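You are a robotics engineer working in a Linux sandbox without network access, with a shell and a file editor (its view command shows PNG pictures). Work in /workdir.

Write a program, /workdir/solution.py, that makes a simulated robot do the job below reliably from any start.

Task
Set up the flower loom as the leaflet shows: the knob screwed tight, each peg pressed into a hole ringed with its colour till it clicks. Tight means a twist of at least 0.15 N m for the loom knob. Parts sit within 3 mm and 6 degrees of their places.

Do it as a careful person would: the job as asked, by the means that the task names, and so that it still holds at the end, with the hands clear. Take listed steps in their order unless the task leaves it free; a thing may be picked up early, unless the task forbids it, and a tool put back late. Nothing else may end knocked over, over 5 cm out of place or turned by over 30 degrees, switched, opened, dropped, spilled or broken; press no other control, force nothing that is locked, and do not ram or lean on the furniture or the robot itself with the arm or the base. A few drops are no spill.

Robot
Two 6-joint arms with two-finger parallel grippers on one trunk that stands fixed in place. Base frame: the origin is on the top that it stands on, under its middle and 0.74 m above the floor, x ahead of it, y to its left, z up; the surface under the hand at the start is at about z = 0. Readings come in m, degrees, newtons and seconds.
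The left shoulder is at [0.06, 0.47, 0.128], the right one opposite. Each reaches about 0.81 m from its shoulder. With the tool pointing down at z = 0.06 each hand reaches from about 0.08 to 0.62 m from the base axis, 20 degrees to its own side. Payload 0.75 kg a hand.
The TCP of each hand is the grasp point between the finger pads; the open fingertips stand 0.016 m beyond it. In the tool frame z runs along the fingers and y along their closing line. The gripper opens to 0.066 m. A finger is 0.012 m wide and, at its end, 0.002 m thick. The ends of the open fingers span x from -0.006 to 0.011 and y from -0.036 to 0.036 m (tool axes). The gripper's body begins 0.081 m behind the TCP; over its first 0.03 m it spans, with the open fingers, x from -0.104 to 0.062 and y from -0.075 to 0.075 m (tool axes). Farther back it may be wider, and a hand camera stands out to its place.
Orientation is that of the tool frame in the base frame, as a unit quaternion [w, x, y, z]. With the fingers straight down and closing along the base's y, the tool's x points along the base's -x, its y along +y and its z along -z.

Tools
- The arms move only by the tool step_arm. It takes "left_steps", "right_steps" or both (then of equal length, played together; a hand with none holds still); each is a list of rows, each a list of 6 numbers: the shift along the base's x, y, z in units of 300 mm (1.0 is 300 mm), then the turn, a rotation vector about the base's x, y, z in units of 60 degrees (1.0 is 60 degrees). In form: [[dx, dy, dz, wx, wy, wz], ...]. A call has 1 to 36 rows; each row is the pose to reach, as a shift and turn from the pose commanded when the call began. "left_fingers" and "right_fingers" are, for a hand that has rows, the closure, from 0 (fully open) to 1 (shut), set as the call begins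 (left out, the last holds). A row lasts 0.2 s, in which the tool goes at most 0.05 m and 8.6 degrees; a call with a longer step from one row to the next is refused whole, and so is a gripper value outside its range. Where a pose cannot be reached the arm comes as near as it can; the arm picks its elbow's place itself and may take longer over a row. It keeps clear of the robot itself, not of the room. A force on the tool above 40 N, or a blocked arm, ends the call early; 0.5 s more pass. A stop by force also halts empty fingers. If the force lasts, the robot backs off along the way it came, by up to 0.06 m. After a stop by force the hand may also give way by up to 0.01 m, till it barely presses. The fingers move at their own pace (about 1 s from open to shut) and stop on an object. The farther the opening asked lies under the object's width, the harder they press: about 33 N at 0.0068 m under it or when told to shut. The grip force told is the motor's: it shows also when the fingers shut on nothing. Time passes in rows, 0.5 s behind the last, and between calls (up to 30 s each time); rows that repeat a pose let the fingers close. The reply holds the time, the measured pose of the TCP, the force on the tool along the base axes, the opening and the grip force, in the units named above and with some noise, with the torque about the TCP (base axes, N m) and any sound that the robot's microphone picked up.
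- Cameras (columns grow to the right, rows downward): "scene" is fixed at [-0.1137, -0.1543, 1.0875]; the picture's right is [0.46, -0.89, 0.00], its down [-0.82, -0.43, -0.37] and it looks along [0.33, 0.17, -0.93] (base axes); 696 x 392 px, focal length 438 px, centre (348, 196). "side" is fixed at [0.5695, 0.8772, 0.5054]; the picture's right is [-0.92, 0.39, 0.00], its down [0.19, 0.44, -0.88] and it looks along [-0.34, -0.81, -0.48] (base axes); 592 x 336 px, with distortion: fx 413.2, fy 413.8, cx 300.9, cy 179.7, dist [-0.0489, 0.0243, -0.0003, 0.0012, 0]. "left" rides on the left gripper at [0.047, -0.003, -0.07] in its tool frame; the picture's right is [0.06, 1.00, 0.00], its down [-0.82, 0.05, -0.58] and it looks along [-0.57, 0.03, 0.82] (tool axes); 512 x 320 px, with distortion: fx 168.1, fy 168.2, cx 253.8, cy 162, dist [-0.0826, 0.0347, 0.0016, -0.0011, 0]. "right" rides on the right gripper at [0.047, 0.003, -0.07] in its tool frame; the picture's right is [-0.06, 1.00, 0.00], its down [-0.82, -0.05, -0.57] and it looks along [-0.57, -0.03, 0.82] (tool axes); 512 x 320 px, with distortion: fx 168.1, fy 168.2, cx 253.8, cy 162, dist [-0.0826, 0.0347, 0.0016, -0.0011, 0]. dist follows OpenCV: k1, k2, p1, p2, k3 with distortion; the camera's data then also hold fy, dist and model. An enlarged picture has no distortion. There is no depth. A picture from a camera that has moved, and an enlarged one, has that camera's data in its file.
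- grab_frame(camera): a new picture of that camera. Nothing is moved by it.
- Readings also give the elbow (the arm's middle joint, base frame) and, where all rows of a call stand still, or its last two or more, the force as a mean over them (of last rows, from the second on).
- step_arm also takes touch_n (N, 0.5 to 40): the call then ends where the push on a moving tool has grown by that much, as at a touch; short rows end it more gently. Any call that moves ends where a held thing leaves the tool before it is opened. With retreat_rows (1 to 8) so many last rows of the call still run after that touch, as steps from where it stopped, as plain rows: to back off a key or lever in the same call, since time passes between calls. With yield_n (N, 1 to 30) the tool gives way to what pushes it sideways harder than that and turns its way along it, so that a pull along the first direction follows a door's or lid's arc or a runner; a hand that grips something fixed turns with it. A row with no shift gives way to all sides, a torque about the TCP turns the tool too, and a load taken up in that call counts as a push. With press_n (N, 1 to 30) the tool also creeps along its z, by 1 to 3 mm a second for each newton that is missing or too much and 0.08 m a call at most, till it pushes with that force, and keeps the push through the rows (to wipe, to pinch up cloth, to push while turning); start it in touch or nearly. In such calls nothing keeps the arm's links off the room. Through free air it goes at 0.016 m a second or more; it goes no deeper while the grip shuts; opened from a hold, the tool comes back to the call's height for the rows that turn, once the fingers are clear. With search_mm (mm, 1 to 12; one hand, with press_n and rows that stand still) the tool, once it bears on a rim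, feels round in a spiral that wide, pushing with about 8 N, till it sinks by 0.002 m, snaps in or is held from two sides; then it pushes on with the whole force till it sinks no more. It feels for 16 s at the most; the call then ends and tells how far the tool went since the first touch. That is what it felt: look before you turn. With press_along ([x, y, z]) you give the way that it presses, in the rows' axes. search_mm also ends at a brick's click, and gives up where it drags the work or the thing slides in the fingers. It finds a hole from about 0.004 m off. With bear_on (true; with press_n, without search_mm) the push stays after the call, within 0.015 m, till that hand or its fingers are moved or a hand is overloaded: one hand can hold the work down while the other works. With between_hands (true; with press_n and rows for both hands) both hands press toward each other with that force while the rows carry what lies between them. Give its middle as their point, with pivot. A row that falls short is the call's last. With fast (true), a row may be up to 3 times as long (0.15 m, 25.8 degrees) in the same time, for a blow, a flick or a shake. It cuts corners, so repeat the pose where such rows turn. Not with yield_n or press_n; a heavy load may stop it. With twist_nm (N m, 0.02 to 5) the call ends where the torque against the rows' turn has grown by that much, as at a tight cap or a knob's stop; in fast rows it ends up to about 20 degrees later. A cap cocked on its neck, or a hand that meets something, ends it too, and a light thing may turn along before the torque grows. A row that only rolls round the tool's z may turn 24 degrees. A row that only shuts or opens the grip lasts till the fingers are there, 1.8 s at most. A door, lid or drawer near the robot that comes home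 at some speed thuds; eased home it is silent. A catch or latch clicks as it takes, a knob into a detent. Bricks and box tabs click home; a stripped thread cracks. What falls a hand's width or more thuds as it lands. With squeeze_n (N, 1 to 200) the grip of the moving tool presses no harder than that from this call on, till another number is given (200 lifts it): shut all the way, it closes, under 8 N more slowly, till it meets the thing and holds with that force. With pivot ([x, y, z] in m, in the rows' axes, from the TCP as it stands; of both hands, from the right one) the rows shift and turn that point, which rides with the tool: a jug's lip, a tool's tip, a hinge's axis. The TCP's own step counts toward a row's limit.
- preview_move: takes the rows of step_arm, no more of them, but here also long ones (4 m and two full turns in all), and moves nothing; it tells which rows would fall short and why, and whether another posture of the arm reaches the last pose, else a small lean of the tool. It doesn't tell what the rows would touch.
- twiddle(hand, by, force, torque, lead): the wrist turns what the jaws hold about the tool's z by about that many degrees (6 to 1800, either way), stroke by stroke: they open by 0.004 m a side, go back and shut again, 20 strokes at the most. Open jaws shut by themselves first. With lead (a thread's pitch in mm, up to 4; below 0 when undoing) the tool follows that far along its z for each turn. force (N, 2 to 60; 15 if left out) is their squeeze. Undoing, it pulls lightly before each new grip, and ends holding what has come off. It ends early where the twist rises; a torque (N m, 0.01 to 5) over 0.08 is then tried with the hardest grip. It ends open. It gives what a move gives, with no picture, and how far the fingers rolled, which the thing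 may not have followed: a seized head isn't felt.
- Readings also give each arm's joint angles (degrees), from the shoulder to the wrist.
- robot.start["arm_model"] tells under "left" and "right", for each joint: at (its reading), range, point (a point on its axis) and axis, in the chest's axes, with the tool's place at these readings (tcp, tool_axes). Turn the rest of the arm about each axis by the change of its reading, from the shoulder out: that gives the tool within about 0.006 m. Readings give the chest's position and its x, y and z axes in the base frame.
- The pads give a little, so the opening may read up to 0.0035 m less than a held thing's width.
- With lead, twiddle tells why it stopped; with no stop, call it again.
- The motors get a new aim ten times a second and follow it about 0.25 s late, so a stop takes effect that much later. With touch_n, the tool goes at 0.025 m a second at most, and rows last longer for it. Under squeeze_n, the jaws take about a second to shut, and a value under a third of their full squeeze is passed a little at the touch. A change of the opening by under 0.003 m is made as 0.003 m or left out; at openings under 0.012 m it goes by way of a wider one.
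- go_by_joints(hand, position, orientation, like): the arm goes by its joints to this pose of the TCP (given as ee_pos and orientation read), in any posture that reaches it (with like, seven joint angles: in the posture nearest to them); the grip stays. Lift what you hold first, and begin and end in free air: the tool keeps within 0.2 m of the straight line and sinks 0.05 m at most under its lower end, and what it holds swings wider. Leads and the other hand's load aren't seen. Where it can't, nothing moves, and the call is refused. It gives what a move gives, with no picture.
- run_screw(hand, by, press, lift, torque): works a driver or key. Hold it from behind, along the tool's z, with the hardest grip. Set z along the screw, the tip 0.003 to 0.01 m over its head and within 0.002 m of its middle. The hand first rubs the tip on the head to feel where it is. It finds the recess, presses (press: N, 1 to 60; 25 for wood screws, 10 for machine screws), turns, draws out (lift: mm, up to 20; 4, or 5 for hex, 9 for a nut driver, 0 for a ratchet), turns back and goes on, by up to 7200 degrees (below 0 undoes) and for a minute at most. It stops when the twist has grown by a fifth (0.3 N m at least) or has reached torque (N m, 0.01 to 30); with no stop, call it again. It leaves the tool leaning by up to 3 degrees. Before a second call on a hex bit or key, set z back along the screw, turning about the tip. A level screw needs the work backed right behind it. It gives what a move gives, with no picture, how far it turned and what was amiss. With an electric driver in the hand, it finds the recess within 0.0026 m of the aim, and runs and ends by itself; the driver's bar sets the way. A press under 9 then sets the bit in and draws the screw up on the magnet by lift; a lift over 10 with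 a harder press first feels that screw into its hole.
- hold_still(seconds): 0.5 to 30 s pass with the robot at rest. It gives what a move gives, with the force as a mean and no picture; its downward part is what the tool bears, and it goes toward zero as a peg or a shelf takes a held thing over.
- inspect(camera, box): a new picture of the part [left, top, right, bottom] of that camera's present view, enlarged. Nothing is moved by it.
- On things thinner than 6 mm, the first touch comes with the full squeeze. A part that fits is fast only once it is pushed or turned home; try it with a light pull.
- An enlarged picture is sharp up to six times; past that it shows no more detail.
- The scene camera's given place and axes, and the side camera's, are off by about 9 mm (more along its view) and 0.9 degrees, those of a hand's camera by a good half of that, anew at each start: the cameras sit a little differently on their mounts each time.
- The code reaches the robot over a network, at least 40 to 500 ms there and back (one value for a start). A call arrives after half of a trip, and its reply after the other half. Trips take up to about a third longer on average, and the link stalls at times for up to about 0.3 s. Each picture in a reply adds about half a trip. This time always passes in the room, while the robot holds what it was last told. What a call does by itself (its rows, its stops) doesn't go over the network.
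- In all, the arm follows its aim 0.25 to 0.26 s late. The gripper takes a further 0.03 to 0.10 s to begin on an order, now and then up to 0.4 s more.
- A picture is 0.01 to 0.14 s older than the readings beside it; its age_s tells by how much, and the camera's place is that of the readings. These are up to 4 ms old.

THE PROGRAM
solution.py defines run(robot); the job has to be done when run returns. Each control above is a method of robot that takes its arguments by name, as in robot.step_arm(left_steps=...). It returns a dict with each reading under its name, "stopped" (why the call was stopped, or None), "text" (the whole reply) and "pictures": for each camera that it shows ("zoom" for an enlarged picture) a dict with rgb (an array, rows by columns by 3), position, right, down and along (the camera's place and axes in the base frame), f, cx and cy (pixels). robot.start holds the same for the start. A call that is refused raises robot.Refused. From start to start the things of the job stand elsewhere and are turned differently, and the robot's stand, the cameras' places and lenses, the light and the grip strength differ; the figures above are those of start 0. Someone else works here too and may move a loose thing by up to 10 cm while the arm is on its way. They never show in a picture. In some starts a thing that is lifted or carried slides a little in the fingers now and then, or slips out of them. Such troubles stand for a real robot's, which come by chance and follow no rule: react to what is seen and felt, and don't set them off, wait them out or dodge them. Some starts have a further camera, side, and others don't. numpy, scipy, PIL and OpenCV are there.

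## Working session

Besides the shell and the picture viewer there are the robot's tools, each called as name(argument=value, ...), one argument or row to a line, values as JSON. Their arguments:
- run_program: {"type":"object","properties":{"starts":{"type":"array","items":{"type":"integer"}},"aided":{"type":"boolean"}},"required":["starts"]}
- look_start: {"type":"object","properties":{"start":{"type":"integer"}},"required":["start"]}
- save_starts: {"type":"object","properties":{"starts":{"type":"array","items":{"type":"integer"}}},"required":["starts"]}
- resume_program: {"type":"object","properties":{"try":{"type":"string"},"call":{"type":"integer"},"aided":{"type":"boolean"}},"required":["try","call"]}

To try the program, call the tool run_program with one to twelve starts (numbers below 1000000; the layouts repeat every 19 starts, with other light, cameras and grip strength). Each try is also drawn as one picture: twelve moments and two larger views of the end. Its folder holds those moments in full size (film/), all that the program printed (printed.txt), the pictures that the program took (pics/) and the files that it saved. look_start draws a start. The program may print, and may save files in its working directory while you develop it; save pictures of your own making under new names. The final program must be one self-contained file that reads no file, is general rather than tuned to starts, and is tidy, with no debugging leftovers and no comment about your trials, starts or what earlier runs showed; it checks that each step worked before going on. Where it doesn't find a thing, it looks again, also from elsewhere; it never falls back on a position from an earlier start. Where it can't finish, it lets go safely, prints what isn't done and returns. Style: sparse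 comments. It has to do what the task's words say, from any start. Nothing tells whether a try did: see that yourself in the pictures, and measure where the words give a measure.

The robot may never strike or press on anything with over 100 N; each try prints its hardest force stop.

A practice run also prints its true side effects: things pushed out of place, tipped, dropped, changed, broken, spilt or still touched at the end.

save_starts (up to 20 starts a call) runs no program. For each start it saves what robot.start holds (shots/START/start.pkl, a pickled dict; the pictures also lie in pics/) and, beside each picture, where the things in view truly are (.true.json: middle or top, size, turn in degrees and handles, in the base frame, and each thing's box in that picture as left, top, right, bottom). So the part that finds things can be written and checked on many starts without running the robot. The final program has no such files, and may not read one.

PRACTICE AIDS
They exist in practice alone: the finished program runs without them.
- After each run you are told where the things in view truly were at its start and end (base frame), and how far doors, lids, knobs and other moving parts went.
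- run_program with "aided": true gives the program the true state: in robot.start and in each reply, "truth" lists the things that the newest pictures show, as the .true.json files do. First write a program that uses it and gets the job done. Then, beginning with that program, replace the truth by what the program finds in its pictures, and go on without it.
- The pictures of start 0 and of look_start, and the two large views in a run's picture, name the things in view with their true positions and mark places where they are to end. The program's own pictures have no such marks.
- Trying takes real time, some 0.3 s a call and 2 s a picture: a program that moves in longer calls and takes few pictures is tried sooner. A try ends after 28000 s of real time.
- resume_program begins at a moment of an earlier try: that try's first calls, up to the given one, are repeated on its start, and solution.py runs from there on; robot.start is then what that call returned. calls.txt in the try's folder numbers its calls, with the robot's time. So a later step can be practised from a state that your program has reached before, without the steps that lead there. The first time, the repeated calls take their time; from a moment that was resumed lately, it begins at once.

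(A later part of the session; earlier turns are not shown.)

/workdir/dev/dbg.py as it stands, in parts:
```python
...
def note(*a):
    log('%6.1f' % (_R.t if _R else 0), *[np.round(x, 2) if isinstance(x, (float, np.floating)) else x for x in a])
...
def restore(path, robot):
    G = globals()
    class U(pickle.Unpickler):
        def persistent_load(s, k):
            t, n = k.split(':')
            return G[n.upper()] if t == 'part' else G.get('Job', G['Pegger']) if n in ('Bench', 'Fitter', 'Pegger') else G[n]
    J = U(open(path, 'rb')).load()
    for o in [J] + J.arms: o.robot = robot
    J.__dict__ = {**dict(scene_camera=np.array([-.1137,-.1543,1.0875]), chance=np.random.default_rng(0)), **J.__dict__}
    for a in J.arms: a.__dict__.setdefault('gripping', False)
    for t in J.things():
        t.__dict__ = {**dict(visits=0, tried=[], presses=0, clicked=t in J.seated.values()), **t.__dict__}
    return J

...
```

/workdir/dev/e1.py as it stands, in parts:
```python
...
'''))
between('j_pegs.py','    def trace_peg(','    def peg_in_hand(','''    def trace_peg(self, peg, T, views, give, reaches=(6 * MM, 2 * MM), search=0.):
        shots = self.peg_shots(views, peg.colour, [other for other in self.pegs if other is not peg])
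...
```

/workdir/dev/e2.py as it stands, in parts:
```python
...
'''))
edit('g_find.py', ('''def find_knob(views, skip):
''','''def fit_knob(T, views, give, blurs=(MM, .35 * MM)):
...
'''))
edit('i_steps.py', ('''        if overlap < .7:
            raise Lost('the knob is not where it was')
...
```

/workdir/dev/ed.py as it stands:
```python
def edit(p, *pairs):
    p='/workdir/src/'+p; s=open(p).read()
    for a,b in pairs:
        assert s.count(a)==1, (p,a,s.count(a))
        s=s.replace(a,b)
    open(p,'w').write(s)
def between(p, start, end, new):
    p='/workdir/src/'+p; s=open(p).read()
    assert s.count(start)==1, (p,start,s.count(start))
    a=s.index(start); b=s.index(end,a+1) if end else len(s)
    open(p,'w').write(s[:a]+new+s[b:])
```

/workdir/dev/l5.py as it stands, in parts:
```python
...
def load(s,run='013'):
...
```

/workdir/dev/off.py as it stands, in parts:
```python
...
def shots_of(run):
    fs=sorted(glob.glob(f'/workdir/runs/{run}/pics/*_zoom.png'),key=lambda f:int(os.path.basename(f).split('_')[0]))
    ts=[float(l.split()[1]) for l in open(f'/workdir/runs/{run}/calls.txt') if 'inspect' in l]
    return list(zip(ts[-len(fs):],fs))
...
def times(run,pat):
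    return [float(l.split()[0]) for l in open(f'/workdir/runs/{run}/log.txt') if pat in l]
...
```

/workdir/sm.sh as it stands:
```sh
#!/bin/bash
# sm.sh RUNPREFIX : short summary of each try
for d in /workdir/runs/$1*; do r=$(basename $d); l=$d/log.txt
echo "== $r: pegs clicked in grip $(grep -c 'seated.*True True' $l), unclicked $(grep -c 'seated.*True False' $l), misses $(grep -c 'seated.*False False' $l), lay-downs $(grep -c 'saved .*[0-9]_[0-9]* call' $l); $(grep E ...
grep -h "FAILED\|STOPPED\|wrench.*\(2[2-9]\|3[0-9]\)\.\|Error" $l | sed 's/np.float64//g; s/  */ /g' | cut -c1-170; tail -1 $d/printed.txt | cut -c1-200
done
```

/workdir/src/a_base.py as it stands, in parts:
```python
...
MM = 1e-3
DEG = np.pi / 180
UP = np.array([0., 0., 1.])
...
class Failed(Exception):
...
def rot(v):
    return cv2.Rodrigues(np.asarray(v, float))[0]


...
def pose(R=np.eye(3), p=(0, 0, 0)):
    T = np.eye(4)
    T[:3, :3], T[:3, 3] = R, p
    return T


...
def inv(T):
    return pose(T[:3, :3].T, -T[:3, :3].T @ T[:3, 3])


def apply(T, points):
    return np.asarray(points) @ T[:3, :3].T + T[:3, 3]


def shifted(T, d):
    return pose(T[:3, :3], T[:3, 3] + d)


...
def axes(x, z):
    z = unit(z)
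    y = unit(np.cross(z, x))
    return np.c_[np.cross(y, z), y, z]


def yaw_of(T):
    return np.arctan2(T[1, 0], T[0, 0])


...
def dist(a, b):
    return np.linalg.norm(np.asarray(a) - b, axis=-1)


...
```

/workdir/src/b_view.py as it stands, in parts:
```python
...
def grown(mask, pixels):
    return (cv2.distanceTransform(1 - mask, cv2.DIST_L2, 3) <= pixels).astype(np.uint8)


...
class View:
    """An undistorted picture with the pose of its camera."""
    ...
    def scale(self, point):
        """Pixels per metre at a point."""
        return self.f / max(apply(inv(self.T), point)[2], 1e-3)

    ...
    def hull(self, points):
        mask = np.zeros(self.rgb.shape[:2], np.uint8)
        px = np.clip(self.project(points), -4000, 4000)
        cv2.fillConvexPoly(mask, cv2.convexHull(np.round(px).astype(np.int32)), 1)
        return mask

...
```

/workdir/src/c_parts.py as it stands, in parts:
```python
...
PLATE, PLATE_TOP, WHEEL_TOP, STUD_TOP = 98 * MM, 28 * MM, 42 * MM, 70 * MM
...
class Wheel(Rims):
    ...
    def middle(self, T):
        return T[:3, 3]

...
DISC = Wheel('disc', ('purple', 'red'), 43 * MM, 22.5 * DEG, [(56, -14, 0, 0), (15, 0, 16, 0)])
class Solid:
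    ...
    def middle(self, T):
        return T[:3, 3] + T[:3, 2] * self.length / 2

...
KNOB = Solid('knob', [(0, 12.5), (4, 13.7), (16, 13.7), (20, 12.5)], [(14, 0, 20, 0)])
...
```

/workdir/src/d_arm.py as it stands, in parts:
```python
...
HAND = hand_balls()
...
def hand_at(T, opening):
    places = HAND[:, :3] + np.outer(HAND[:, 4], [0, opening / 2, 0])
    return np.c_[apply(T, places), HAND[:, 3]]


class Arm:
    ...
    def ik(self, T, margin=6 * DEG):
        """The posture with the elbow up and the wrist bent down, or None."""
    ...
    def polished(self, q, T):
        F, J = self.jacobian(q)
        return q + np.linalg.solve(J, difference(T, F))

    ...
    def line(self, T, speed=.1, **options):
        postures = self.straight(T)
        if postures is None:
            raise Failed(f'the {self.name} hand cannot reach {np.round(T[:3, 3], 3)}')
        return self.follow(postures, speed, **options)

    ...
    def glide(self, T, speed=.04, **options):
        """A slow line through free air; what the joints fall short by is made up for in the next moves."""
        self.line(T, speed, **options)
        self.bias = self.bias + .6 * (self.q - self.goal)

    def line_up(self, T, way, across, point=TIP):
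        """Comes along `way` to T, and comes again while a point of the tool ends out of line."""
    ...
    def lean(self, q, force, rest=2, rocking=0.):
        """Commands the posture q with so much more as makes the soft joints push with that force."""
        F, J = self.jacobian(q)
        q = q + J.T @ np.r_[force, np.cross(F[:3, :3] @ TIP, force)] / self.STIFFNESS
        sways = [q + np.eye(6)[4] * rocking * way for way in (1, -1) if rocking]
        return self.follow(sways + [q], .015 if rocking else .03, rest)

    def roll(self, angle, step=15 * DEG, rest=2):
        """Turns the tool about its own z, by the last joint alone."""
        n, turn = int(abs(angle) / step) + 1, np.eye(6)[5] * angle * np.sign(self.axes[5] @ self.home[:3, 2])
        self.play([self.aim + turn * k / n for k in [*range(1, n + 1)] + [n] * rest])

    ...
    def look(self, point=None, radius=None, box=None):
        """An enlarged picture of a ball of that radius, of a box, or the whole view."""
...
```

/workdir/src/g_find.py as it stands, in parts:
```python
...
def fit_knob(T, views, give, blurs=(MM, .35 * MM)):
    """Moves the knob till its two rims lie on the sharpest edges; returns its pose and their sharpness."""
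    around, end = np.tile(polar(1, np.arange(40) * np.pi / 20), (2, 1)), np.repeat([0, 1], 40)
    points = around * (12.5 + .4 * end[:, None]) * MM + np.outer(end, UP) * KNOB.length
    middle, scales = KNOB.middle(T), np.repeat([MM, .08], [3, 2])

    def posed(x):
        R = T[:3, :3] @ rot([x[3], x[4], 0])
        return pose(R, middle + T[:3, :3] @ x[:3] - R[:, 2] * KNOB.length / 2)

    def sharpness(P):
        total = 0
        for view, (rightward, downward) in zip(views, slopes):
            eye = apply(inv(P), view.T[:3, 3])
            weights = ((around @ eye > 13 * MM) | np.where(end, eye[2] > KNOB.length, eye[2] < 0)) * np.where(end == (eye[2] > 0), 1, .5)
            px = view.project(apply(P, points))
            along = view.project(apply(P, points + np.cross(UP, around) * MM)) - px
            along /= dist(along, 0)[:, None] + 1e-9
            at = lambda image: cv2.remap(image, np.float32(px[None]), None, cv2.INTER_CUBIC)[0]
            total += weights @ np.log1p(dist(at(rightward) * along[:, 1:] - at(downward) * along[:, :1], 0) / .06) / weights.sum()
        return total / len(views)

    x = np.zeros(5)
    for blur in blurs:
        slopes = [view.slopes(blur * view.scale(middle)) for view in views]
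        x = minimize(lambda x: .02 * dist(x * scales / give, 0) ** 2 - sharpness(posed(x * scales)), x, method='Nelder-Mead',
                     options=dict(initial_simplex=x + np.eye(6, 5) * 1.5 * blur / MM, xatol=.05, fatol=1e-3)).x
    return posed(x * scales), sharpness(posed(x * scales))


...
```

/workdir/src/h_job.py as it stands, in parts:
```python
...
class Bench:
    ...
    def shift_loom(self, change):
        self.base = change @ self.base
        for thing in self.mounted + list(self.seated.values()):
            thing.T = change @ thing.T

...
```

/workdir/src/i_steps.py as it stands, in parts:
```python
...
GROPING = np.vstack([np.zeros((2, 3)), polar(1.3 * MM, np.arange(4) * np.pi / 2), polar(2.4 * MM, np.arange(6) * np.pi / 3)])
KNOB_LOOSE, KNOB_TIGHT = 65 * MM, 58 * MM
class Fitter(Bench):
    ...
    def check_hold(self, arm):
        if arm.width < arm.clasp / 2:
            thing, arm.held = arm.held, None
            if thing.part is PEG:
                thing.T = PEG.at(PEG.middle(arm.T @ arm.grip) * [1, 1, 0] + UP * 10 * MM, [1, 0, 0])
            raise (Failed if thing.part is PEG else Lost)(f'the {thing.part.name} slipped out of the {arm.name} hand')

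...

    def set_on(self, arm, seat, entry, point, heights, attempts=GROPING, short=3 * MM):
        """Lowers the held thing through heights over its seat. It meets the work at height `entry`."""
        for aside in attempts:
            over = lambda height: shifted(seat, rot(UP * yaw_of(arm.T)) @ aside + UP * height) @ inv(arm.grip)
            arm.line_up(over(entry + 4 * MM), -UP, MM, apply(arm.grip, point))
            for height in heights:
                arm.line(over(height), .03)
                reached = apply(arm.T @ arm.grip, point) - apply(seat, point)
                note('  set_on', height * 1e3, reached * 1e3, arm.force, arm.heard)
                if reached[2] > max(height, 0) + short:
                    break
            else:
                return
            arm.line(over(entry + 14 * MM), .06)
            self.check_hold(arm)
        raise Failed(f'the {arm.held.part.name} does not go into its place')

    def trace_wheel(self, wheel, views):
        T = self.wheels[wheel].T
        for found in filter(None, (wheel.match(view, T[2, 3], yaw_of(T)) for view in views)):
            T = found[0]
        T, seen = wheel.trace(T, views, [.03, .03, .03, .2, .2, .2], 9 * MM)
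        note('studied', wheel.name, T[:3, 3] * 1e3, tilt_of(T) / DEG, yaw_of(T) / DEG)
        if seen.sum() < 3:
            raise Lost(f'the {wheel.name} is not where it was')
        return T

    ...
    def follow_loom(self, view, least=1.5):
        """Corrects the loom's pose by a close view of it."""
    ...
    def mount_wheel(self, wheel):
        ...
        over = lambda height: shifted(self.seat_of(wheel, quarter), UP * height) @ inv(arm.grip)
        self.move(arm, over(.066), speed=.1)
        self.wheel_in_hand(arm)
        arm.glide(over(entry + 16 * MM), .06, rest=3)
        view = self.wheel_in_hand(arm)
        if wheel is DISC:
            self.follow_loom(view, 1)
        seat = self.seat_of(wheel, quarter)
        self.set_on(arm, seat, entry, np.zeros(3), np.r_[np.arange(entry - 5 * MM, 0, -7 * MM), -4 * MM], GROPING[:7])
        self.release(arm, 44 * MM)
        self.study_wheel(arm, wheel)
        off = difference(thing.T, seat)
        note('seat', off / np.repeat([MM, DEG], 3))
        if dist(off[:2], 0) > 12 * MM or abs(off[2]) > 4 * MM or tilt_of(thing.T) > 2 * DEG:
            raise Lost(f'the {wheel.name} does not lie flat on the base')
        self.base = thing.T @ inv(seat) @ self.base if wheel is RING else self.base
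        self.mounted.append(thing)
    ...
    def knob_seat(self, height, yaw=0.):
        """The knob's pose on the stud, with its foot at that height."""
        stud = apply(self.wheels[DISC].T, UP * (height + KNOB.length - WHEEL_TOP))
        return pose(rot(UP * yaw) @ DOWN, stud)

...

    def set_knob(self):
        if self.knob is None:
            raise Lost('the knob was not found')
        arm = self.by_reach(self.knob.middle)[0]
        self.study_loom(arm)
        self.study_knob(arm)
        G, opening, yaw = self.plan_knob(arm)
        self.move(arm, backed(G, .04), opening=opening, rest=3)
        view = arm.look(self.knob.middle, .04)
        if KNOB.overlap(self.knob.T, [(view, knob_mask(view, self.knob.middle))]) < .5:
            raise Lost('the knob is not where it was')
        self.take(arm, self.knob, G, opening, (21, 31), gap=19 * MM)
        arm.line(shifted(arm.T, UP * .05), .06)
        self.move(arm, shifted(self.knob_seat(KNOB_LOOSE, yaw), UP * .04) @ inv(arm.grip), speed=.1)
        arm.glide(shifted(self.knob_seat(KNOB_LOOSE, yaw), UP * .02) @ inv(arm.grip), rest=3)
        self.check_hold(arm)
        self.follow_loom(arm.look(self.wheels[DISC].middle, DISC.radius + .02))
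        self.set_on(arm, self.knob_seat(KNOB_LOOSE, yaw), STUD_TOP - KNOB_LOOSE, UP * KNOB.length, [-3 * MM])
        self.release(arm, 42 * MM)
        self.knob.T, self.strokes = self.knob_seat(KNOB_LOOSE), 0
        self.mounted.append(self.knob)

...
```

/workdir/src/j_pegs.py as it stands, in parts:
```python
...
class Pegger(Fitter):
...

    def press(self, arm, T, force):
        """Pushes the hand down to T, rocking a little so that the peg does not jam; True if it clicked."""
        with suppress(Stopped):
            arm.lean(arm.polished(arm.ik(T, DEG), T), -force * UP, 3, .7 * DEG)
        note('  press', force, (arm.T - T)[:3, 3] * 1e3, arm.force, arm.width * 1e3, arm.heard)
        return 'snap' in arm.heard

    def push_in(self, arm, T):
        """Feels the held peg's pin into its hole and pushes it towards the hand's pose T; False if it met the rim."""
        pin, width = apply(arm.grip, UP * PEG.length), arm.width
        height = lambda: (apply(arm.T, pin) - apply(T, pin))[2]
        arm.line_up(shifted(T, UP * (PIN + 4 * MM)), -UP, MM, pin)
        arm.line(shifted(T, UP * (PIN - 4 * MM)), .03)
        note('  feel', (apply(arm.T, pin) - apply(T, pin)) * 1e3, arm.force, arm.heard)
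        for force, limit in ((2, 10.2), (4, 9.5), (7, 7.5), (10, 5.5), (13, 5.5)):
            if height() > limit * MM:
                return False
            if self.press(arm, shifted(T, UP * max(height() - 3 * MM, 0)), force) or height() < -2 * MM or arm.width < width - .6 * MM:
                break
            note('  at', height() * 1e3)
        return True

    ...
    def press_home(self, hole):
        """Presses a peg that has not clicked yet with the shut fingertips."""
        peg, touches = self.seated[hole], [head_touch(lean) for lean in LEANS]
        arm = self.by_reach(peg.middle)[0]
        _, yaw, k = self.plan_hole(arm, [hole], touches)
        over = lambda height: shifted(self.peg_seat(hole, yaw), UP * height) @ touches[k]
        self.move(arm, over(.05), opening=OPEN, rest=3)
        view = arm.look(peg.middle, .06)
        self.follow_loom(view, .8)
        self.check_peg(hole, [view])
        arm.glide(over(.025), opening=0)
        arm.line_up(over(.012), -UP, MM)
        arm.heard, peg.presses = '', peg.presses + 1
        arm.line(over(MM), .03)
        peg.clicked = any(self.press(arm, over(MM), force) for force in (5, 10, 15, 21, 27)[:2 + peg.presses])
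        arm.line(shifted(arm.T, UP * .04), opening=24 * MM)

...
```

```bash
cd /workdir/dev && cat > t41.py <<'E'
from off import *
rng=np.random.default_rng(0)
for run in ['038_start0','038_start2','038_start1','038_start4','038_start5','032_start3','032_start6','032_start7','032_start8','032_start1','032_start5','038_start9']:
    J=restore(f'/workdir/runs/{run}/knob.pkl',None); a=J.arms[1]
    t0=times(run,'take knob')[0]
    t,f=[s for s in shots_of(run) if s[0]>t0][0]
    d=json.load(open(f[:-4]+'.json')); d['rgb']=np.array(Image.open(f).convert('RGB'))
    v=View(d,a.mount)
    fingers=hand_at(np.eye(4),.027)[:,:3]
    for side in (1,-1): v.hidden|=v.hull(fingers[(HAND[:,4]==side)&(HAND[:,2]>-45*MM)])
    v.hidden=grown(v.hidden,2.5*MM*v.scale(np.zeros(3)))
    g=a.grip.copy(); g[1,3]-=KNOB.middle(g)[1]; out=[]
    g=pose(axes([1,0,0],g[:3,2]),g[:3,3])
    for off in ([0,0,0],[3,0,0],[-3,0,0],[0,0,4],[2,0,-4]):
        G=shifted(g,np.array(off)*MM)
        T,s=max((fit_knob(shifted(G,[x,0,0]),[v],(4*MM,.3*MM,4*MM,.01,.03),(.8*MM,.35*MM)) for x in (-3*MM,0,3*MM)),key=lambda f:f[1]); out.append(f'{(apply(T,UP*.02)-apply(g,UP*.02))[[0,2]]*1e3} {s:.2f}')
    print(run,' | '.join(out))
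E
python3 t41.py
```

```text
038_start0 [-0.34  1.01] 1.37 | [-0.34  1.01] 1.37 | [-0.26  0.86] 1.37 | [-0.29  0.91] 1.36 | [0.04 0.27] 1.37
038_start2 [-0.6   0.72] 1.10 | [-0.6   0.72] 1.10 | [-0.6   0.72] 1.10 | [-0.76  0.87] 1.10 | [-0.34  0.33] 1.11
038_start1 [-0.98  0.33] 1.27 | [-0.98  0.33] 1.27 | [-0.98  0.33] 1.27 | [-1.27  0.8 ] 1.26 | [-0.83  0.05] 1.28
038_start4 [-1.51  0.46] 1.04 | [-1.31  0.3 ] 1.01 | [-1.51  0.46] 1.04 | [-4.8   4.14] 1.00 | [ 0.24 -1.09] 0.98
038_start5 [-0.19  0.87] 1.22 | [-0.19  0.87] 1.22 | [-0.29  1.04] 1.22 | [-0.26  1.07] 1.20 | [-0.11  0.74] 1.23
032_start3 [-0.86  0.47] 1.10 | [-0.86  0.47] 1.10 | [-1.23  0.89] 1.09 | [-1.27  0.94] 1.09 | [-0.59  0.12] 1.10
032_start6 [-0.5   0.96] 1.10 | [-0.5   0.96] 1.10 | [-0.61  1.03] 1.09 | [-0.62  1.18] 1.08 | [-0.43  0.92] 1.10
032_start7 [-1.54  2.71] 1.30 | [-1.54  2.71] 1.30 | [-1.54  2.71] 1.30 | [-1.6   2.72] 1.29 | [-1.38  2.47] 1.31
032_start8 [-0.33  0.17] 1.03 | [-0.33  0.17] 1.03 | [-11.66   1.71] 1.07 | [-0.71  1.02] 1.02 | [-0.27  0.01] 1.04
032_start1 [-1.24  0.44] 1.20 | [-1.24  0.44] 1.20 | [-1.24  0.44] 1.20 | [-1.39  0.61] 1.19 | [-1.11  0.32] 1.20
032_start5 [-0.25  0.52] 1.18 | [-0.25  0.52] 1.18 | [-0.26  0.57] 1.17 | [-0.35  0.72] 1.16 | [0.04 0.27] 1.19
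038_start9 [ 0.12 -2.13] 0.93 | [ 0.01 -1.85] 0.92 | [ 0.12 -2.13] 0.93 | [-5.18  4.06] 1.13 | [ 0.21 -2.38] 0.95
```

```bash
cd /workdir/dev && cat > e3.py <<'E'
from ed import *
edit('g_find.py', ('(12.5 + .4 * end[:, None])','(12.35 + .5 * end[:, None])'))
edit('j_pegs.py', ('''    def press(self, arm, T, force):
        """Pushes the hand down to T, rocking a little so that the peg does not jam; True if it clicked."""
        with suppress(Stopped):
            arm.lean(arm.polished(arm.ik(T, DEG), T), -force * UP, 3, .7 * DEG)
        note('  press', force, (arm.T - T)[:3, 3] * 1e3, arm.force, arm.width * 1e3, arm.heard)
        return 'snap' in arm.heard

''',''),('if self.press(arm, shifted(','if arm.press(shifted('),('any(self.press(arm, over(MM), force)','any(arm.press(over(MM), force)'))
edit('d_arm.py', ('''    def roll(self, angle''','''    def press(self, T, force):
        """Pushes down to T, rocking a little so that nothing jams; True if something clicked."""
        with suppress(Stopped):
            self.lean(self.polished(self.ik(T, DEG), T), -force * UP, 3, .7 * DEG)
        note('  press', force, (self.T - T)[:3, 3] * 1e3, self.force, self.width * 1e3, self.heard)
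        return 'snap' in self.heard

    def roll(self, angle'''))
between('i_steps.py','    def set_on(','    def trace_wheel(','''    def lower_wheel(self, arm, seat, entry):
        """Lowers the held wheel step by step into its seat. It meets the base at height `entry`."""
        for aside in GROPING[:7]:
            over = lambda height: shifted(seat, rot(UP * yaw_of(arm.T)) @ aside + UP * height) @ inv(arm.grip)
            arm.line_up(over(entry + 4 * MM), -UP, MM, arm.grip[:3, 3])
            for height in np.r_[np.arange(entry - 5 * MM, 0, -7 * MM), -4 * MM]:
                arm.line(over(height), .03)
                note('  set_on', height * 1e3, (arm.T @ arm.grip - seat)[:3, 3] * 1e3, arm.force, arm.heard)
                if (arm.T @ arm.grip - seat)[2, 3] > max(height, 0) + 3 * MM:
                    break
            else:
                return
            arm.line(over(entry + 14 * MM), .06)
            self.check_hold(arm)
        raise Failed(f'the {arm.held.part.name} does not go into its place')

''')
edit('i_steps.py', ('self.set_on(arm, seat, entry, np.zeros(3), np.r_[np.arange(entry - 5 * MM, 0, -7 * MM), -4 * MM], GROPING[:7])','self.lower_wheel(arm, seat, entry)'),
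('''        arm.glide(shifted(self.knob_seat(KNOB_LOOSE, yaw), UP * .02) @ inv(arm.grip), rest=3)
        self.check_hold(arm)
        self.follow_loom(arm.look(self.wheels[DISC].middle, DISC.radius + .02))
        self.set_on(arm, self.knob_seat(KNOB_LOOSE, yaw), STUD_TOP - KNOB_LOOSE, UP * KNOB.length, [-3 * MM])
''','''        self.lower_knob(arm, yaw)
'''),
('''    def set_knob(self):
''','''    def knob_in_hand(self, arm):
        """Looks whether the knob has slid in the fingers."""
        held = arm.T @ arm.grip
        T, _ = fit_knob(held, [arm.look(KNOB.middle(held), .03)], (4 * MM, .3 * MM, 4 * MM, .01, .03))
        note('knob in hand', (inv(held) @ T)[:3, 3] * 1e3, _)
        if 2 * MM < dist(KNOB.middle(T), KNOB.middle(held)) < 9 * MM:
            arm.grip = inv(arm.T) @ T

    def lower_knob(self, arm, yaw):
        """Feels the held knob onto the stud; where it meets the stud's tip it stays 4 mm higher."""
        for attempt, aside in enumerate(GROPING):
            arm.glide(self.knob_seat(KNOB_LOOSE + .02, yaw) @ inv(arm.grip), rest=3)
            self.check_hold(arm)
            level = self.base[2, 3]
            self.follow_loom(arm.look(self.wheels[DISC].middle, DISC.radius + .02))
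            if attempt:
                self.shift_loom(pose(p=UP * (level - self.base[2, 3])))
                self.knob_in_hand(arm)
            T, foot = shifted(self.knob_seat(KNOB_LOOSE, yaw), aside) @ inv(arm.grip), apply(arm.grip, UP * KNOB.length)
            height = lambda: (apply(arm.T, foot) - apply(T, foot))[2]
            arm.line_up(shifted(T, UP * 9 * MM), -UP, .8 * MM, foot)
            arm.line(shifted(T, UP * MM), .03)
            for force in (2, 3, 4):
                arm.press(T, force)
                note('  knob at', (apply(arm.T, foot) - apply(T, foot)) * 1e3)
                if height() < (1.4 + .15 * attempt) * MM:
                    return
        raise Failed('the knob does not go onto the stud')

    def set_knob(self):
'''))
edit('../dev/dbg.py', ("dict(scene_camera=","dict(setbacks=0, scene_camera="))
E
python3 e3.py && python3 t41.py | cut -c1-40 && cd .. && ./build.sh dbg
```

```text
038_start0 [-0.03  0.35] 1.38 | [-0.03  
038_start2 [-0.32 -0.01] 1.10 | [-0.49  
038_start1 [-0.73 -0.21] 1.28 | [-0.73 -
038_start4 [-1.74  0.43] 1.05 | [-1.74  
038_start5 [0.01 0.4 ] 1.22 | [0.01 0.4 
032_start3 [-0.93  0.19] 1.09 | [-0.63  
032_start6 [-0.31  0.5 ] 1.11 | [-0.31  
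032_start7 [-1.23  2.1 ] 1.30 | [-1.23  
032_start8 [-0.31 -0.07] 1.04 | [-0.31 -
032_start1 [-1.2  0.2] 1.19 | [-0.86 -0.
032_start5 [-0.07  0.06] 1.18 | [-0.07  
038_start9 [-5.75  4.62] 1.17 | [-5.75  
2289 solution.py
```

run_program(
  starts=[19,21,28,10,11,12],
)

```text
start 19: the program ran to its end; ended at 1926 s after 1049 calls; force stops 0; side effects: none; picture: runs/041_start19/film.png
truly, at the start (base frame, m): loom base middle [0.306, 0.009, 0.035], turned -107.0 degrees; loom ring middle [0.418, 0.292, 0.013], turned 171.0 degrees; loom disc middle [0.4, -0.213, 0.021], turned -15.0 degrees; loom knob middle [0.462, -0.316, 0.016], turned 44.0 degrees; loom peg middle [0.174, -0.169, 0.006], turned 8.0 degrees; loom peg middle [0.428, 0.431, 0.01], turned -56.0 degrees; loom peg middle [0.13, 0.282, 0.006], turned -138.0 degrees; loom peg middle [0.377, -0.304, 0.012], turned -106.0 degrees; loom peg middle [0.375, 0.434, 0.009], turned 58.0 degrees; loom peg middle [0.261, -0.24, 0.012], turned -6.0 degrees; loom peg middle [0.347, -0.419, 0.006], turned 77.0 degrees; loom peg middle [0.242, 0.208, 0.006], turned -2.0 degrees; loom peg middle [0.139, 0.202, 0.006], turned 10.0 degrees; loom peg middle [0.31, -0.303, 0.012], turned -13.0 degrees; loom peg middle [0.305, 0.246, 0.012], turned -180.0 degrees; loom peg middle [0.091, -0.227, 0.006], turned 129.0 degrees
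truly, at the end (base frame, m): loom base middle [0.29, -0.015, 0.035], turned -120.0 degrees; loom ring middle [0.265, -0.06, 0.058], turned 155.0 degrees; loom disc middle [0.29, -0.015, 0.043], turned -30.0 degrees; loom knob middle [0.29, -0.015, 0.068], turned 76.0 degrees; loom peg middle [0.174, -0.169, 0.006], turned 8.0 degrees; loom peg middle [0.431, 0.429, 0.01], turned -48.0 degrees; loom peg middle [0.234, -0.13, 0.043], turned 127.0 degrees; loom peg middle [0.377, -0.304, 0.012], turned -106.0 degrees; loom peg middle [0.247, -0.164, 0.006], turned 78.0 degrees; loom peg middle [0.261, -0.24, 0.012], turned -6.0 degrees; loom peg middle [0.181, 0.101, 0.006], turned -40.0 degrees; loom peg middle [0.242, 0.204, 0.006], turned -91.0 degrees; loom peg middle [0.247, -0.01, 0.055], turned 57.0 degrees; loom peg middle [0.263, 0.019, 0.055], turned -24.0 degrees; loom peg middle [0.284, -0.057, 0.056], turned 104.0 degrees; loom peg middle [0.324, 0.012, 0.056], turned -57.0 degrees
Could not press in purple peg 4 this time: row 1 steps farther than a row can; nothing moved.
Could not press in red peg 4 this time: the fingers did not get to the peg.
Could not make teal peg 1 click this time: a teal peg is not in its hole.
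Could not press in teal peg 1 this time: a teal peg is not where it should be.
Could not clear the right hand this time: the right arm was stopped: stopped in row 7 (right hand): the held thing left the tool; the commanded pose is now the measured one.
Could not press in teal peg 1 this time: the loom is not where it was.
Could not look round this time: the ring is not where it was.
Could not look round this time: the ring is not where it was.

start 21: the program ran to its end; ended at 2811 s after 1295 calls; force stops 1, the hardest at 40 N; side effects: flower loom peg outer2 on the floor; flower loom peg outer0 is still touched; picture: runs/041_start21/film.png
truly, at the start (base frame, m): loom base middle [0.314, -0.023, 0.035], turned 109.0 degrees; loom ring middle [0.413, 0.27, 0.013], turned -90.0 degrees; loom disc middle [0.448, -0.255, 0.021], turned 125.0 degrees; loom knob middle [0.337, -0.34, 0.016], turned 47.0 degrees; loom peg middle [0.197, -0.293, 0.006], turned -165.0 degrees; loom peg middle [0.419, 0.41, 0.006], turned -81.0 degrees; loom peg middle [0.211, 0.257, 0.006], turned 177.0 degrees; loom peg middle [0.224, -0.439, 0.011], turned -112.0 degrees; loom peg middle [0.249, 0.213, 0.024], turned -89.0 degrees; loom peg middle [0.352, -0.4, 0.012], turned 48.0 degrees; loom peg middle [0.486, -0.422, 0.012], turned 48.0 degrees; loom peg middle [0.261, 0.254, 0.012], turned -171.0 degrees; loom peg middle [0.119, 0.16, 0.006], turned 90.0 degrees; loom peg middle [0.429, -0.452, 0.01], turned 31.0 degrees; loom peg middle [0.466, 0.157, 0.006], turned -178.0 degrees; loom peg middle [0.141, -0.305, 0.006], turned 106.0 degrees
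truly, at the end (base frame, m): loom base middle [0.296, -0.036, 0.035], turned 111.0 degrees; loom ring middle [0.285, -0.199, 0.035], turned -80.0 degrees; loom disc middle [0.297, -0.036, 0.043], turned -159.0 degrees; loom knob middle [0.296, -0.036, 0.068], turned 64.0 degrees; loom peg middle [0.271, -0.125, 0.055], turned -166.0 degrees; loom peg middle [0.419, 0.41, 0.006], turned -81.0 degrees; loom peg middle [-0.141, -0.429, -0.734], turned -4.0 degrees; loom peg middle [0.227, -0.44, 0.011], turned -112.0 degrees; loom peg middle [0.298, -0.273, 0.055], turned 94.0 degrees; loom peg middle [0.354, -0.4, 0.012], turned 49.0 degrees; loom peg middle [0.211, -0.212, 0.055], turned -15.0 degrees; loom peg middle [0.262, 0.253, 0.012], turned -171.0 degrees; loom peg middle [0.265, -0.065, 0.055], turned 10.0 degrees; loom peg middle [0.298, 0.006, 0.055], turned 170.0 degrees; loom peg middle [0.326, -0.067, 0.055], turned 49.0 degrees; loom peg middle [0.339, -0.037, 0.055], turned -54.0 degrees
Could not press in purple peg 3 this time: the right arm was stopped: stopped in row 1 (right hand): the force on the tool passed its limit at 40 N (the readings are from after the stop); the commanded pose is now the measured one.
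Could not press in teal peg 1 this time: a teal peg is not where it should be.
Could not clear the right hand this time: the right arm was stopped: stopped in row 4 (right hand): the held thing left the tool; the commanded pose is now the measured one.
Could not press in teal peg 4 this time: no loose teal peg was found.
Could not press in teal peg 4 this time: no loose teal peg was found.
Could not press in teal peg 4 this time: no loose teal peg was found.
Could not press in teal peg 4 this time: no loose teal peg was found.
Could not press in teal peg 4 this time: a teal peg is not where it should be.

start 28: the program ran to its end; ended at 1834 s after 1000 calls; force stops 1, the hardest at 48 N; side effects: none; picture: runs/041_start28/film.png
truly, at the start (base frame, m): loom base middle [0.327, 0.021, 0.035], turned -128.0 degrees; loom ring middle [0.504, 0.338, 0.013], turned 172.0 degrees; loom disc middle [0.509, -0.27, 0.021], turned 96.0 degrees; loom knob middle [0.312, -0.386, 0.016], turned 150.0 degrees; loom peg middle [0.088, -0.229, 0.006], turned -147.0 degrees; loom peg middle [0.265, 0.373, 0.012], turned -9.0 degrees; loom peg middle [0.152, 0.277, 0.006], turned -122.0 degrees; loom peg middle [0.209, -0.374, 0.008], turned -176.0 degrees; loom peg middle [0.246, 0.222, 0.012], turned 95.0 degrees; loom peg middle [0.504, -0.394, 0.011], turned -46.0 degrees; loom peg middle [0.416, -0.249, 0.012], turned -100.0 degrees; loom peg middle [0.312, 0.386, 0.012], turned 10.0 degrees; loom peg middle [0.147, 0.365, 0.006], turned 121.0 degrees; loom peg middle [0.335, -0.23, 0.012], turned -41.0 degrees; loom peg middle [0.349, 0.241, 0.012], turned 118.0 degrees; loom peg middle [0.124, -0.321, 0.006], turned -7.0 degrees
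truly, at the end (base frame, m): loom base middle [0.327, 0.018, 0.035], turned -129.0 degrees; loom ring middle [0.327, 0.018, 0.035], turned 141.0 degrees; loom disc middle [0.327, 0.018, 0.043], turned 141.0 degrees; loom knob middle [0.327, 0.018, 0.068], turned -170.0 degrees; loom peg middle [0.374, 0.076, 0.056], turned -38.0 degrees; loom peg middle [0.252, 0.009, 0.055], turned 78.0 degrees; loom peg middle [0.386, -0.029, 0.055], turned 42.0 degrees; loom peg middle [0.319, 0.092, 0.055], turned -45.0 degrees; loom peg middle [0.28, -0.041, 0.055], turned -1.0 degrees; loom peg middle [0.504, -0.394, 0.011], turned -45.0 degrees; loom peg middle [0.268, 0.065, 0.055], turned -51.0 degrees; loom peg middle [0.335, -0.057, 0.055], turned 48.0 degrees; loom peg middle [0.368, 0.006, 0.055], turned 69.0 degrees; loom peg middle [0.307, 0.056, 0.055], turned 88.0 degrees; loom peg middle [0.315, -0.023, 0.055], turned 96.0 degrees; loom peg middle [0.365, 0.039, 0.055], turned -67.0 degrees
Could not press in red peg 4 this time: the left arm was stopped: stopped in row 1 (left hand): the force on the tool passed its limit at 48 N (the readings are from after the stop); the commanded pose is now the measured one.
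Could not press in red peg 4 this time: the fingers did not get to the peg.
Could not press in yellow peg 1 this time: a yellow peg is not where it should be.
Could not press in yellow peg 4 this time: a yellow peg is not where it should be.
Could not press in yellow peg 4 this time: the fingers missed the peg.
Could not press in yellow peg 4 this time: the fingers missed the peg.
Could not press in yellow peg 4 this time: a yellow peg is not where it should be.
Could not press in yellow peg 4 this time: a yellow peg is not where it should be.

start 10: the program ran to its end; ended at 1963 s after 939 calls; force stops 0; side effects: none; picture: runs/041_start10/film.png
truly, at the start (base frame, m): loom base middle [0.351, -0.011, 0.035], turned -28.0 degrees; loom ring middle [0.498, 0.354, 0.013], turned -147.0 degrees; loom disc middle [0.403, -0.249, 0.021], turned 97.0 degrees; loom knob middle [0.455, -0.387, 0.016], turned 9.0 degrees; loom peg middle [0.184, -0.254, 0.006], turned 124.0 degrees; loom peg middle [0.316, 0.216, 0.012], turned -68.0 degrees; loom peg middle [0.096, 0.219, 0.006], turned 35.0 degrees; loom peg middle [0.229, -0.462, 0.006], turned -75.0 degrees; loom peg middle [0.341, 0.361, 0.012], turned -37.0 degrees; loom peg middle [0.346, -0.373, 0.012], turned -75.0 degrees; loom peg middle [0.49, -0.342, 0.012], turned 167.0 degrees; loom peg middle [0.357, 0.326, 0.012], turned -9.0 degrees; loom peg middle [0.144, 0.23, 0.006], turned 93.0 degrees; loom peg middle [0.308, -0.31, 0.012], turned 156.0 degrees; loom peg middle [0.215, 0.38, 0.006], turned -108.0 degrees; loom peg middle [0.063, -0.243, 0.006], turned 31.0 degrees
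truly, at the end (base frame, m): loom base middle [0.351, -0.001, 0.035], turned -29.0 degrees; loom ring middle [0.351, -0.001, 0.035], turned 150.0 degrees; loom disc middle [0.351, -0.001, 0.043], turned 151.0 degrees; loom knob middle [0.351, -0.001, 0.068], turned 48.0 degrees; loom peg middle [0.388, 0.064, 0.055], turned -59.0 degrees; loom peg middle [0.371, -0.074, 0.055], turned 40.0 degrees; loom peg middle [0.416, -0.038, 0.055], turned 40.0 degrees; loom peg middle [0.423, 0.019, 0.055], turned -179.0 degrees; loom peg middle [0.314, -0.066, 0.055], turned 71.0 degrees; loom peg middle [0.332, 0.072, 0.055], turned -59.0 degrees; loom peg middle [0.286, 0.036, 0.055], turned -53.0 degrees; loom peg middle [0.279, -0.021, 0.055], turned 52.0 degrees; loom peg middle [0.346, -0.044, 0.055], turned 65.0 degrees; loom peg middle [0.325, 0.033, 0.055], turned -72.0 degrees; loom peg middle [0.309, 0.004, 0.055], turned 67.0 degrees; loom peg middle [0.385, 0.026, 0.055], turned -42.0 degrees
The loom is set up.

start 11: the program ran to its end; ended at 1790 s after 950 calls; force stops 0; side effects: none; picture: runs/041_start11/film.png
truly, at the start (base frame, m): loom base middle [0.341, 0.027, 0.035], turned 58.0 degrees; loom ring middle [0.488, 0.385, 0.012], turned -12.0 degrees; loom disc middle [0.407, -0.198, 0.021], turned 25.0 degrees; loom knob middle [0.448, -0.365, 0.016], turned -109.0 degrees; loom peg middle [0.143, -0.308, 0.006], turned -76.0 degrees; loom peg middle [0.284, 0.296, 0.032], turned -90.0 degrees; loom peg middle [0.236, 0.203, 0.01], turned -135.0 degrees; loom peg middle [0.312, -0.202, 0.012], turned 6.0 degrees; loom peg middle [0.194, 0.418, 0.006], turned -4.0 degrees; loom peg middle [0.277, -0.39, 0.012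], turned 81.0 degrees; loom peg middle [0.224, -0.417, 0.006], turned 68.0 degrees; loom peg middle [0.263, 0.265, 0.012], turned -17.0 degrees; loom peg middle [0.178, 0.304, 0.006], turned 64.0 degrees; loom peg middle [0.149, -0.373, 0.006], turned -159.0 degrees; loom peg middle [0.323, 0.492, 0.006], turned -100.0 degrees; loom peg middle [0.109, -0.181, 0.006], turned 150.0 degrees
truly, at the end (base frame, m): loom base middle [0.342, 0.031, 0.035], turned 55.0 degrees; loom ring middle [0.342, 0.031, 0.035], turned -35.0 degrees; loom disc middle [0.342, 0.032, 0.043], turned 55.0 degrees; loom knob middle [0.342, 0.031, 0.068], turned -73.0 degrees; loom peg middle [0.385, 0.092, 0.055], turned -43.0 degrees; loom peg middle [0.329, 0.105, 0.055], turned 37.0 degrees; loom peg middle [0.299, -0.03, 0.055], turned 71.0 degrees; loom peg middle [0.416, 0.044, 0.055], turned -70.0 degrees; loom peg middle [0.403, -0.012, 0.055], turned -91.0 degrees; loom peg middle [0.268, 0.018, 0.055], turned -58.0 degrees; loom peg middle [0.281, 0.074, 0.055], turned -6.0 degrees; loom peg middle [0.355, -0.044, 0.055], turned 45.0 degrees; loom peg middle [0.333, -0.01, 0.055], turned 44.0 degrees; loom peg middle [0.378, 0.055, 0.055], turned -85.0 degrees; loom peg middle [0.384, 0.022, 0.055], turned -118.0 degrees; loom peg middle [0.306, 0.009, 0.055], turned -49.0 degrees
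Could not press in red peg 2 this time: the right arm was stopped: out of reach.
Could not press in teal peg 4 this time: the fingers missed the peg.
Could not press in yellow peg 2 this time: the left arm was stopped: stopped in row 5 (left hand): the held thing left the tool; the commanded pose is now the measured one.
Could not clear the left hand this time: the peg slipped out of the left hand.
Could not press in yellow peg 4 this time: a peg lies badly in the fingers.
The loom is set up.

start 12: the program ran to its end; ended at 1935 s after 1015 calls; force stops 2, the hardest at 41 N; side effects: flower loom ring is still touched; flower loom peg outer4 is still touched; picture: runs/041_start12/film.png
truly, at the start (base frame, m): loom base middle [0.237, -0.048, 0.035], turned -80.0 degrees; loom ring middle [0.363, 0.27, 0.013], turned -90.0 degrees; loom disc middle [0.39, -0.268, 0.021], turned 106.0 degrees; loom knob middle [0.333, -0.401, 0.016], turned 158.0 degrees; loom peg middle [0.081, -0.282, 0.006], turned 177.0 degrees; loom peg middle [0.211, 0.238, 0.012], turned -12.0 degrees; loom peg middle [0.038, 0.182, 0.006], turned 69.0 degrees; loom peg middle [0.299, -0.238, 0.008], turned 119.0 degrees; loom peg middle [0.188, 0.386, 0.008], turned 71.0 degrees; loom peg middle [0.474, -0.444, 0.008], turned 36.0 degrees; loom peg middle [0.289, -0.356, 0.012], turned 169.0 degrees; loom peg middle [0.255, 0.254, 0.012], turned -6.0 degrees; loom peg middle [0.161, 0.241, 0.006], turned 175.0 degrees; loom peg middle [0.218, -0.385, 0.012], turned -174.0 degrees; loom peg middle [0.363, 0.394, 0.006], turned 63.0 degrees; loom peg middle [0.127, -0.33, 0.006], turned -89.0 degrees
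truly, at the end (base frame, m): loom base middle [0.234, -0.048, 0.035], turned -80.0 degrees; loom ring middle [0.011, -0.132, 0.139], turned 113.0 degrees; loom disc middle [0.234, -0.048, 0.043], turned 100.0 degrees; loom knob middle [0.234, -0.048, 0.068], turned -161.0 degrees; loom peg middle [0.011, -0.09, 0.006], turned 155.0 degrees; loom peg middle [0.211, 0.238, 0.012], turned -12.0 degrees; loom peg middle [0.013, -0.108, 0.066], turned 10.0 degrees; loom peg middle [0.301, -0.237, 0.008], turned 123.0 degrees; loom peg middle [0.068, -0.081, 0.153], turned -100.0 degrees; loom peg middle [0.481, -0.439, 0.008], turned 49.0 degrees; loom peg middle [-0.012, -0.2, 0.11], turned 11.0 degrees; loom peg middle [0.255, 0.254, 0.012], turned -6.0 degrees; loom peg middle [0.198, -0.071, 0.055], turned 33.0 degrees; loom peg middle [0.243, -0.006, 0.055], turned -148.0 degrees; loom peg middle [0.257, -0.084, 0.055], turned -169.0 degrees; loom peg middle [0.192, -0.04, 0.055], turned -85.0 degrees
Could not press in purple peg 4 this time: no loose purple peg was found.
Could not press in red peg 3 this time: the fingers missed the peg.
Could not press in teal peg 3 this time: a teal peg is not where it should be.
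Could not clear the right hand this time: the right arm was stopped: stopped in row 3 (right hand): the force on the tool passed its limit at 41 N (the readings are from after the stop); the commanded pose is now the measured one.
Could not press in teal peg 3 this time: a teal peg is not where it should be.
Could not press in teal peg 3 this time: a teal peg is not where it should be.
Could not press in teal peg 3 this time: no way for the right hand to [ 0.1 -0.1  0.2].
Could not press in teal peg 3 this time: no way for the right hand to [ 0.  -0.1  0.1].
```

```bash
cd /workdir; ./sm.sh 041 | cut -c1-150; grep -h "knob at" runs/041*/log.txt | sed 's/  */ /g' | tr '\n' ';'
```

```text
== 041_start10: pegs clicked in grip 16, unclicked 0, misses 0, lay-downs 1; 1962.8 END cpu 93.39 MB 388
 475.8 STOPPED step_arm stopped in row 8 (right hand): the held thing left the tool; the commanded pose is now the measured one
 554.6 STOPPED step_arm stopped in row 6 (right hand): the held thing left the tool; the commanded pose is now the measured one
 577.8 STOPPED step_arm stopped in row 19 (right hand): the held thing left the tool; the commanded pose is now the measured one
 616.9 wrench [35.5 33.1 19.7 18.7 15.4 37.2] 
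The loom is set up.
== 041_start11: pegs clicked in grip 16, unclicked 0, misses 0, lay-downs 1; 1789.8 END cpu 111.8 MB 388
 387.5 STOPPED step_arm stopped in row 3 (left hand): the held thing left the tool; the commanded pose is now the measured one
 485.7 wrench [32.3 38.9 30.7] 
 842.3 FAILED Stopped('the right arm was stopped: out of reach')
1332.2 FAILED Failed('the fingers missed the peg')
1508.1 STOPPED step_arm stopped in row 5 (left hand): the held thing left the tool; the commanded pose is now the measured one
1508.1 FAILED Stopped('the left arm was stopped: stopped in row 5 (left hand): the held thing left the tool; the commanded pose is now the measured on
1509.3 FAILED Failed('the peg slipped out of the left hand')
1681.9 FAILED Failed('a peg lies badly in the fingers')
The loom is set up.
== 041_start12: pegs clicked in grip 8, unclicked 5, misses 1, lay-downs 6; 1934.8 END cpu 181.41 MB 388
 475.5 wrench [34.8 41.3 40.3] 
 745.5 FAILED Lost('no loose purple peg was found')
1123.4 STOPPED step_arm stopped in row 9 (right hand): the force on the tool passed its limit at 41 N (the readings are from after the stop); the comm
1176.0 FAILED Failed('the fingers missed the peg')
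1553.4 FAILED Failed('a teal peg is not where it should be')
1567.5 STOPPED step_arm stopped in row 3 (right hand): the force on the tool passed its limit at 41 N (the readings are from after the stop); the comm
1567.5 FAILED Stopped('the right arm was stopped: stopped in row 3 (right hand): the force on the tool passed its limit at 41 N (the readings are from
1647.0 FAILED Failed('a teal peg is not where it should be')
1742.1 FAILED Failed('a teal peg is not where it should be')
1858.6 FAILED Failed('no way for the right hand to [ 0.1 -0.1 0.2]')
1934.8 FAILED Failed('no way for the right hand to [ 0. -0.1 0.1]')
Could not press in teal peg 3 this time: no way for the right hand to [ 0.  -0.1  0.1].
== 041_start19: pegs clicked in grip 7, unclicked 3, misses 9, lay-downs 3; 1926.1 END cpu 190.41 MB 729
 480.9 STOPPED step_arm stopped in row 15 (left hand): the held thing left the tool; the commanded pose is now the measured one
 515.0 wrench [19.6 27.7 40.8 16. 10.8 21.6] 
 908.1 FAILED Refused('row 1 steps farther than a row can; nothing moved')
1192.5 FAILED Failed('the fingers did not get to the peg')
1382.0 FAILED Failed('a teal peg is not in its hole')
1471.3 FAILED Failed('a teal peg is not where it should be')
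1481.4 STOPPED step_arm stopped in row 7 (right hand): the held thing left the tool; the commanded pose is now the measured one
1481.4 FAILED Stopped('the right arm was stopped: stopped in row 7 (right hand): the held thing left the tool; the commanded pose is now the measured 
1545.6 FAILED Lost('the loom is not where it was')
1746.8 FAILED Lost('the ring is not where it was')
1926.1 FAILED Lost('the ring is not where it was')
Could not look round this time: the ring is not where it was.
== 041_start21: pegs clicked in grip 9, unclicked 4, misses 1, lay-downs 4; 2809.9 END cpu 202.97 MB 528
 550.0 STOPPED step_arm stopped in row 8 (right hand): the held thing left the tool; the commanded pose is now the measured one
 586.4 wrench [28.5 22.2 27.9 28.1 32.4 31.2] 
 789.5 STOPPED step_arm stopped in row 1 (right hand): the force on the tool passed its limit at 40 N (the readings are from after the stop); the comm
 789.5 FAILED Stopped('the right arm was stopped: stopped in row 1 (right hand): the force on the tool passed its limit at 40 N (the readings are from
1391.8 FAILED Failed('a teal peg is not where it should be')
1406.3 STOPPED step_arm stopped in row 4 (right hand): the held thing left the tool; the commanded pose is now the measured one
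1406.3 FAILED Stopped('the right arm was stopped: stopped in row 4 (right hand): the held thing left the tool; the commanded pose is now the measured 
1823.6 FAILED Lost('no loose teal peg was found')
2046.4 FAILED Lost('no loose teal peg was found')
2266.0 FAILED Lost('no loose teal peg was found')
2489.6 FAILED Lost('no loose teal peg was found')
2809.9 FAILED Failed('a teal peg is not where it should be')
Could not press in teal peg 4 this time: a teal peg is not where it should be.
== 041_start28: pegs clicked in grip 13, unclicked 2, misses 0, lay-downs 2; 1834.1 END cpu 107.66 MB 388
 422.9 STOPPED step_arm stopped in row 17 (left hand): the held thing left the tool; the commanded pose is now the measured one
 471.7 wrench [31.6 34.2 35.5] 
1004.7 STOPPED step_arm stopped in row 1 (left hand): the force on the tool passed its limit at 48 N (the readings are from after the stop); the comma
1004.7 FAILED Stopped('the left arm was stopped: stopped in row 1 (left hand): the force on the tool passed its limit at 48 N (the readings are from a
1035.1 FAILED Failed('the fingers did not get to the peg')
1489.1 FAILED Failed('a yellow peg is not where it should be')
1749.0 FAILED Failed('a yellow peg is not where it should be')
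1774.7 FAILED Failed('the fingers missed the peg')
1802.6 FAILED Failed('the fingers missed the peg')
1819.5 FAILED Failed('a yellow peg is not where it should be')
1834.1 FAILED Failed('a yellow peg is not where it should be')
Could not press in yellow peg 4 this time: a yellow peg is not where it should be.
 370.9 knob at [-0.8 0.1 -0.3]; 315.9 knob at [-1.4 -0.4 -0.2]; 317.1 knob at [0.8 0.3 4.4]; 319.3 knob at [0.7 0.6 4.3]; 321.5 knob at [0.7 0.5 4.3]; 329.4 knob at [-0.1 -0.9 -0.1]; 337.6 knob at [ 0.1 -0.8 0.1]; 391.2 knob at [-0.7 -1.1 -0.5]; 312.4 knob at [-0.9 -0.4 -0.5];
```

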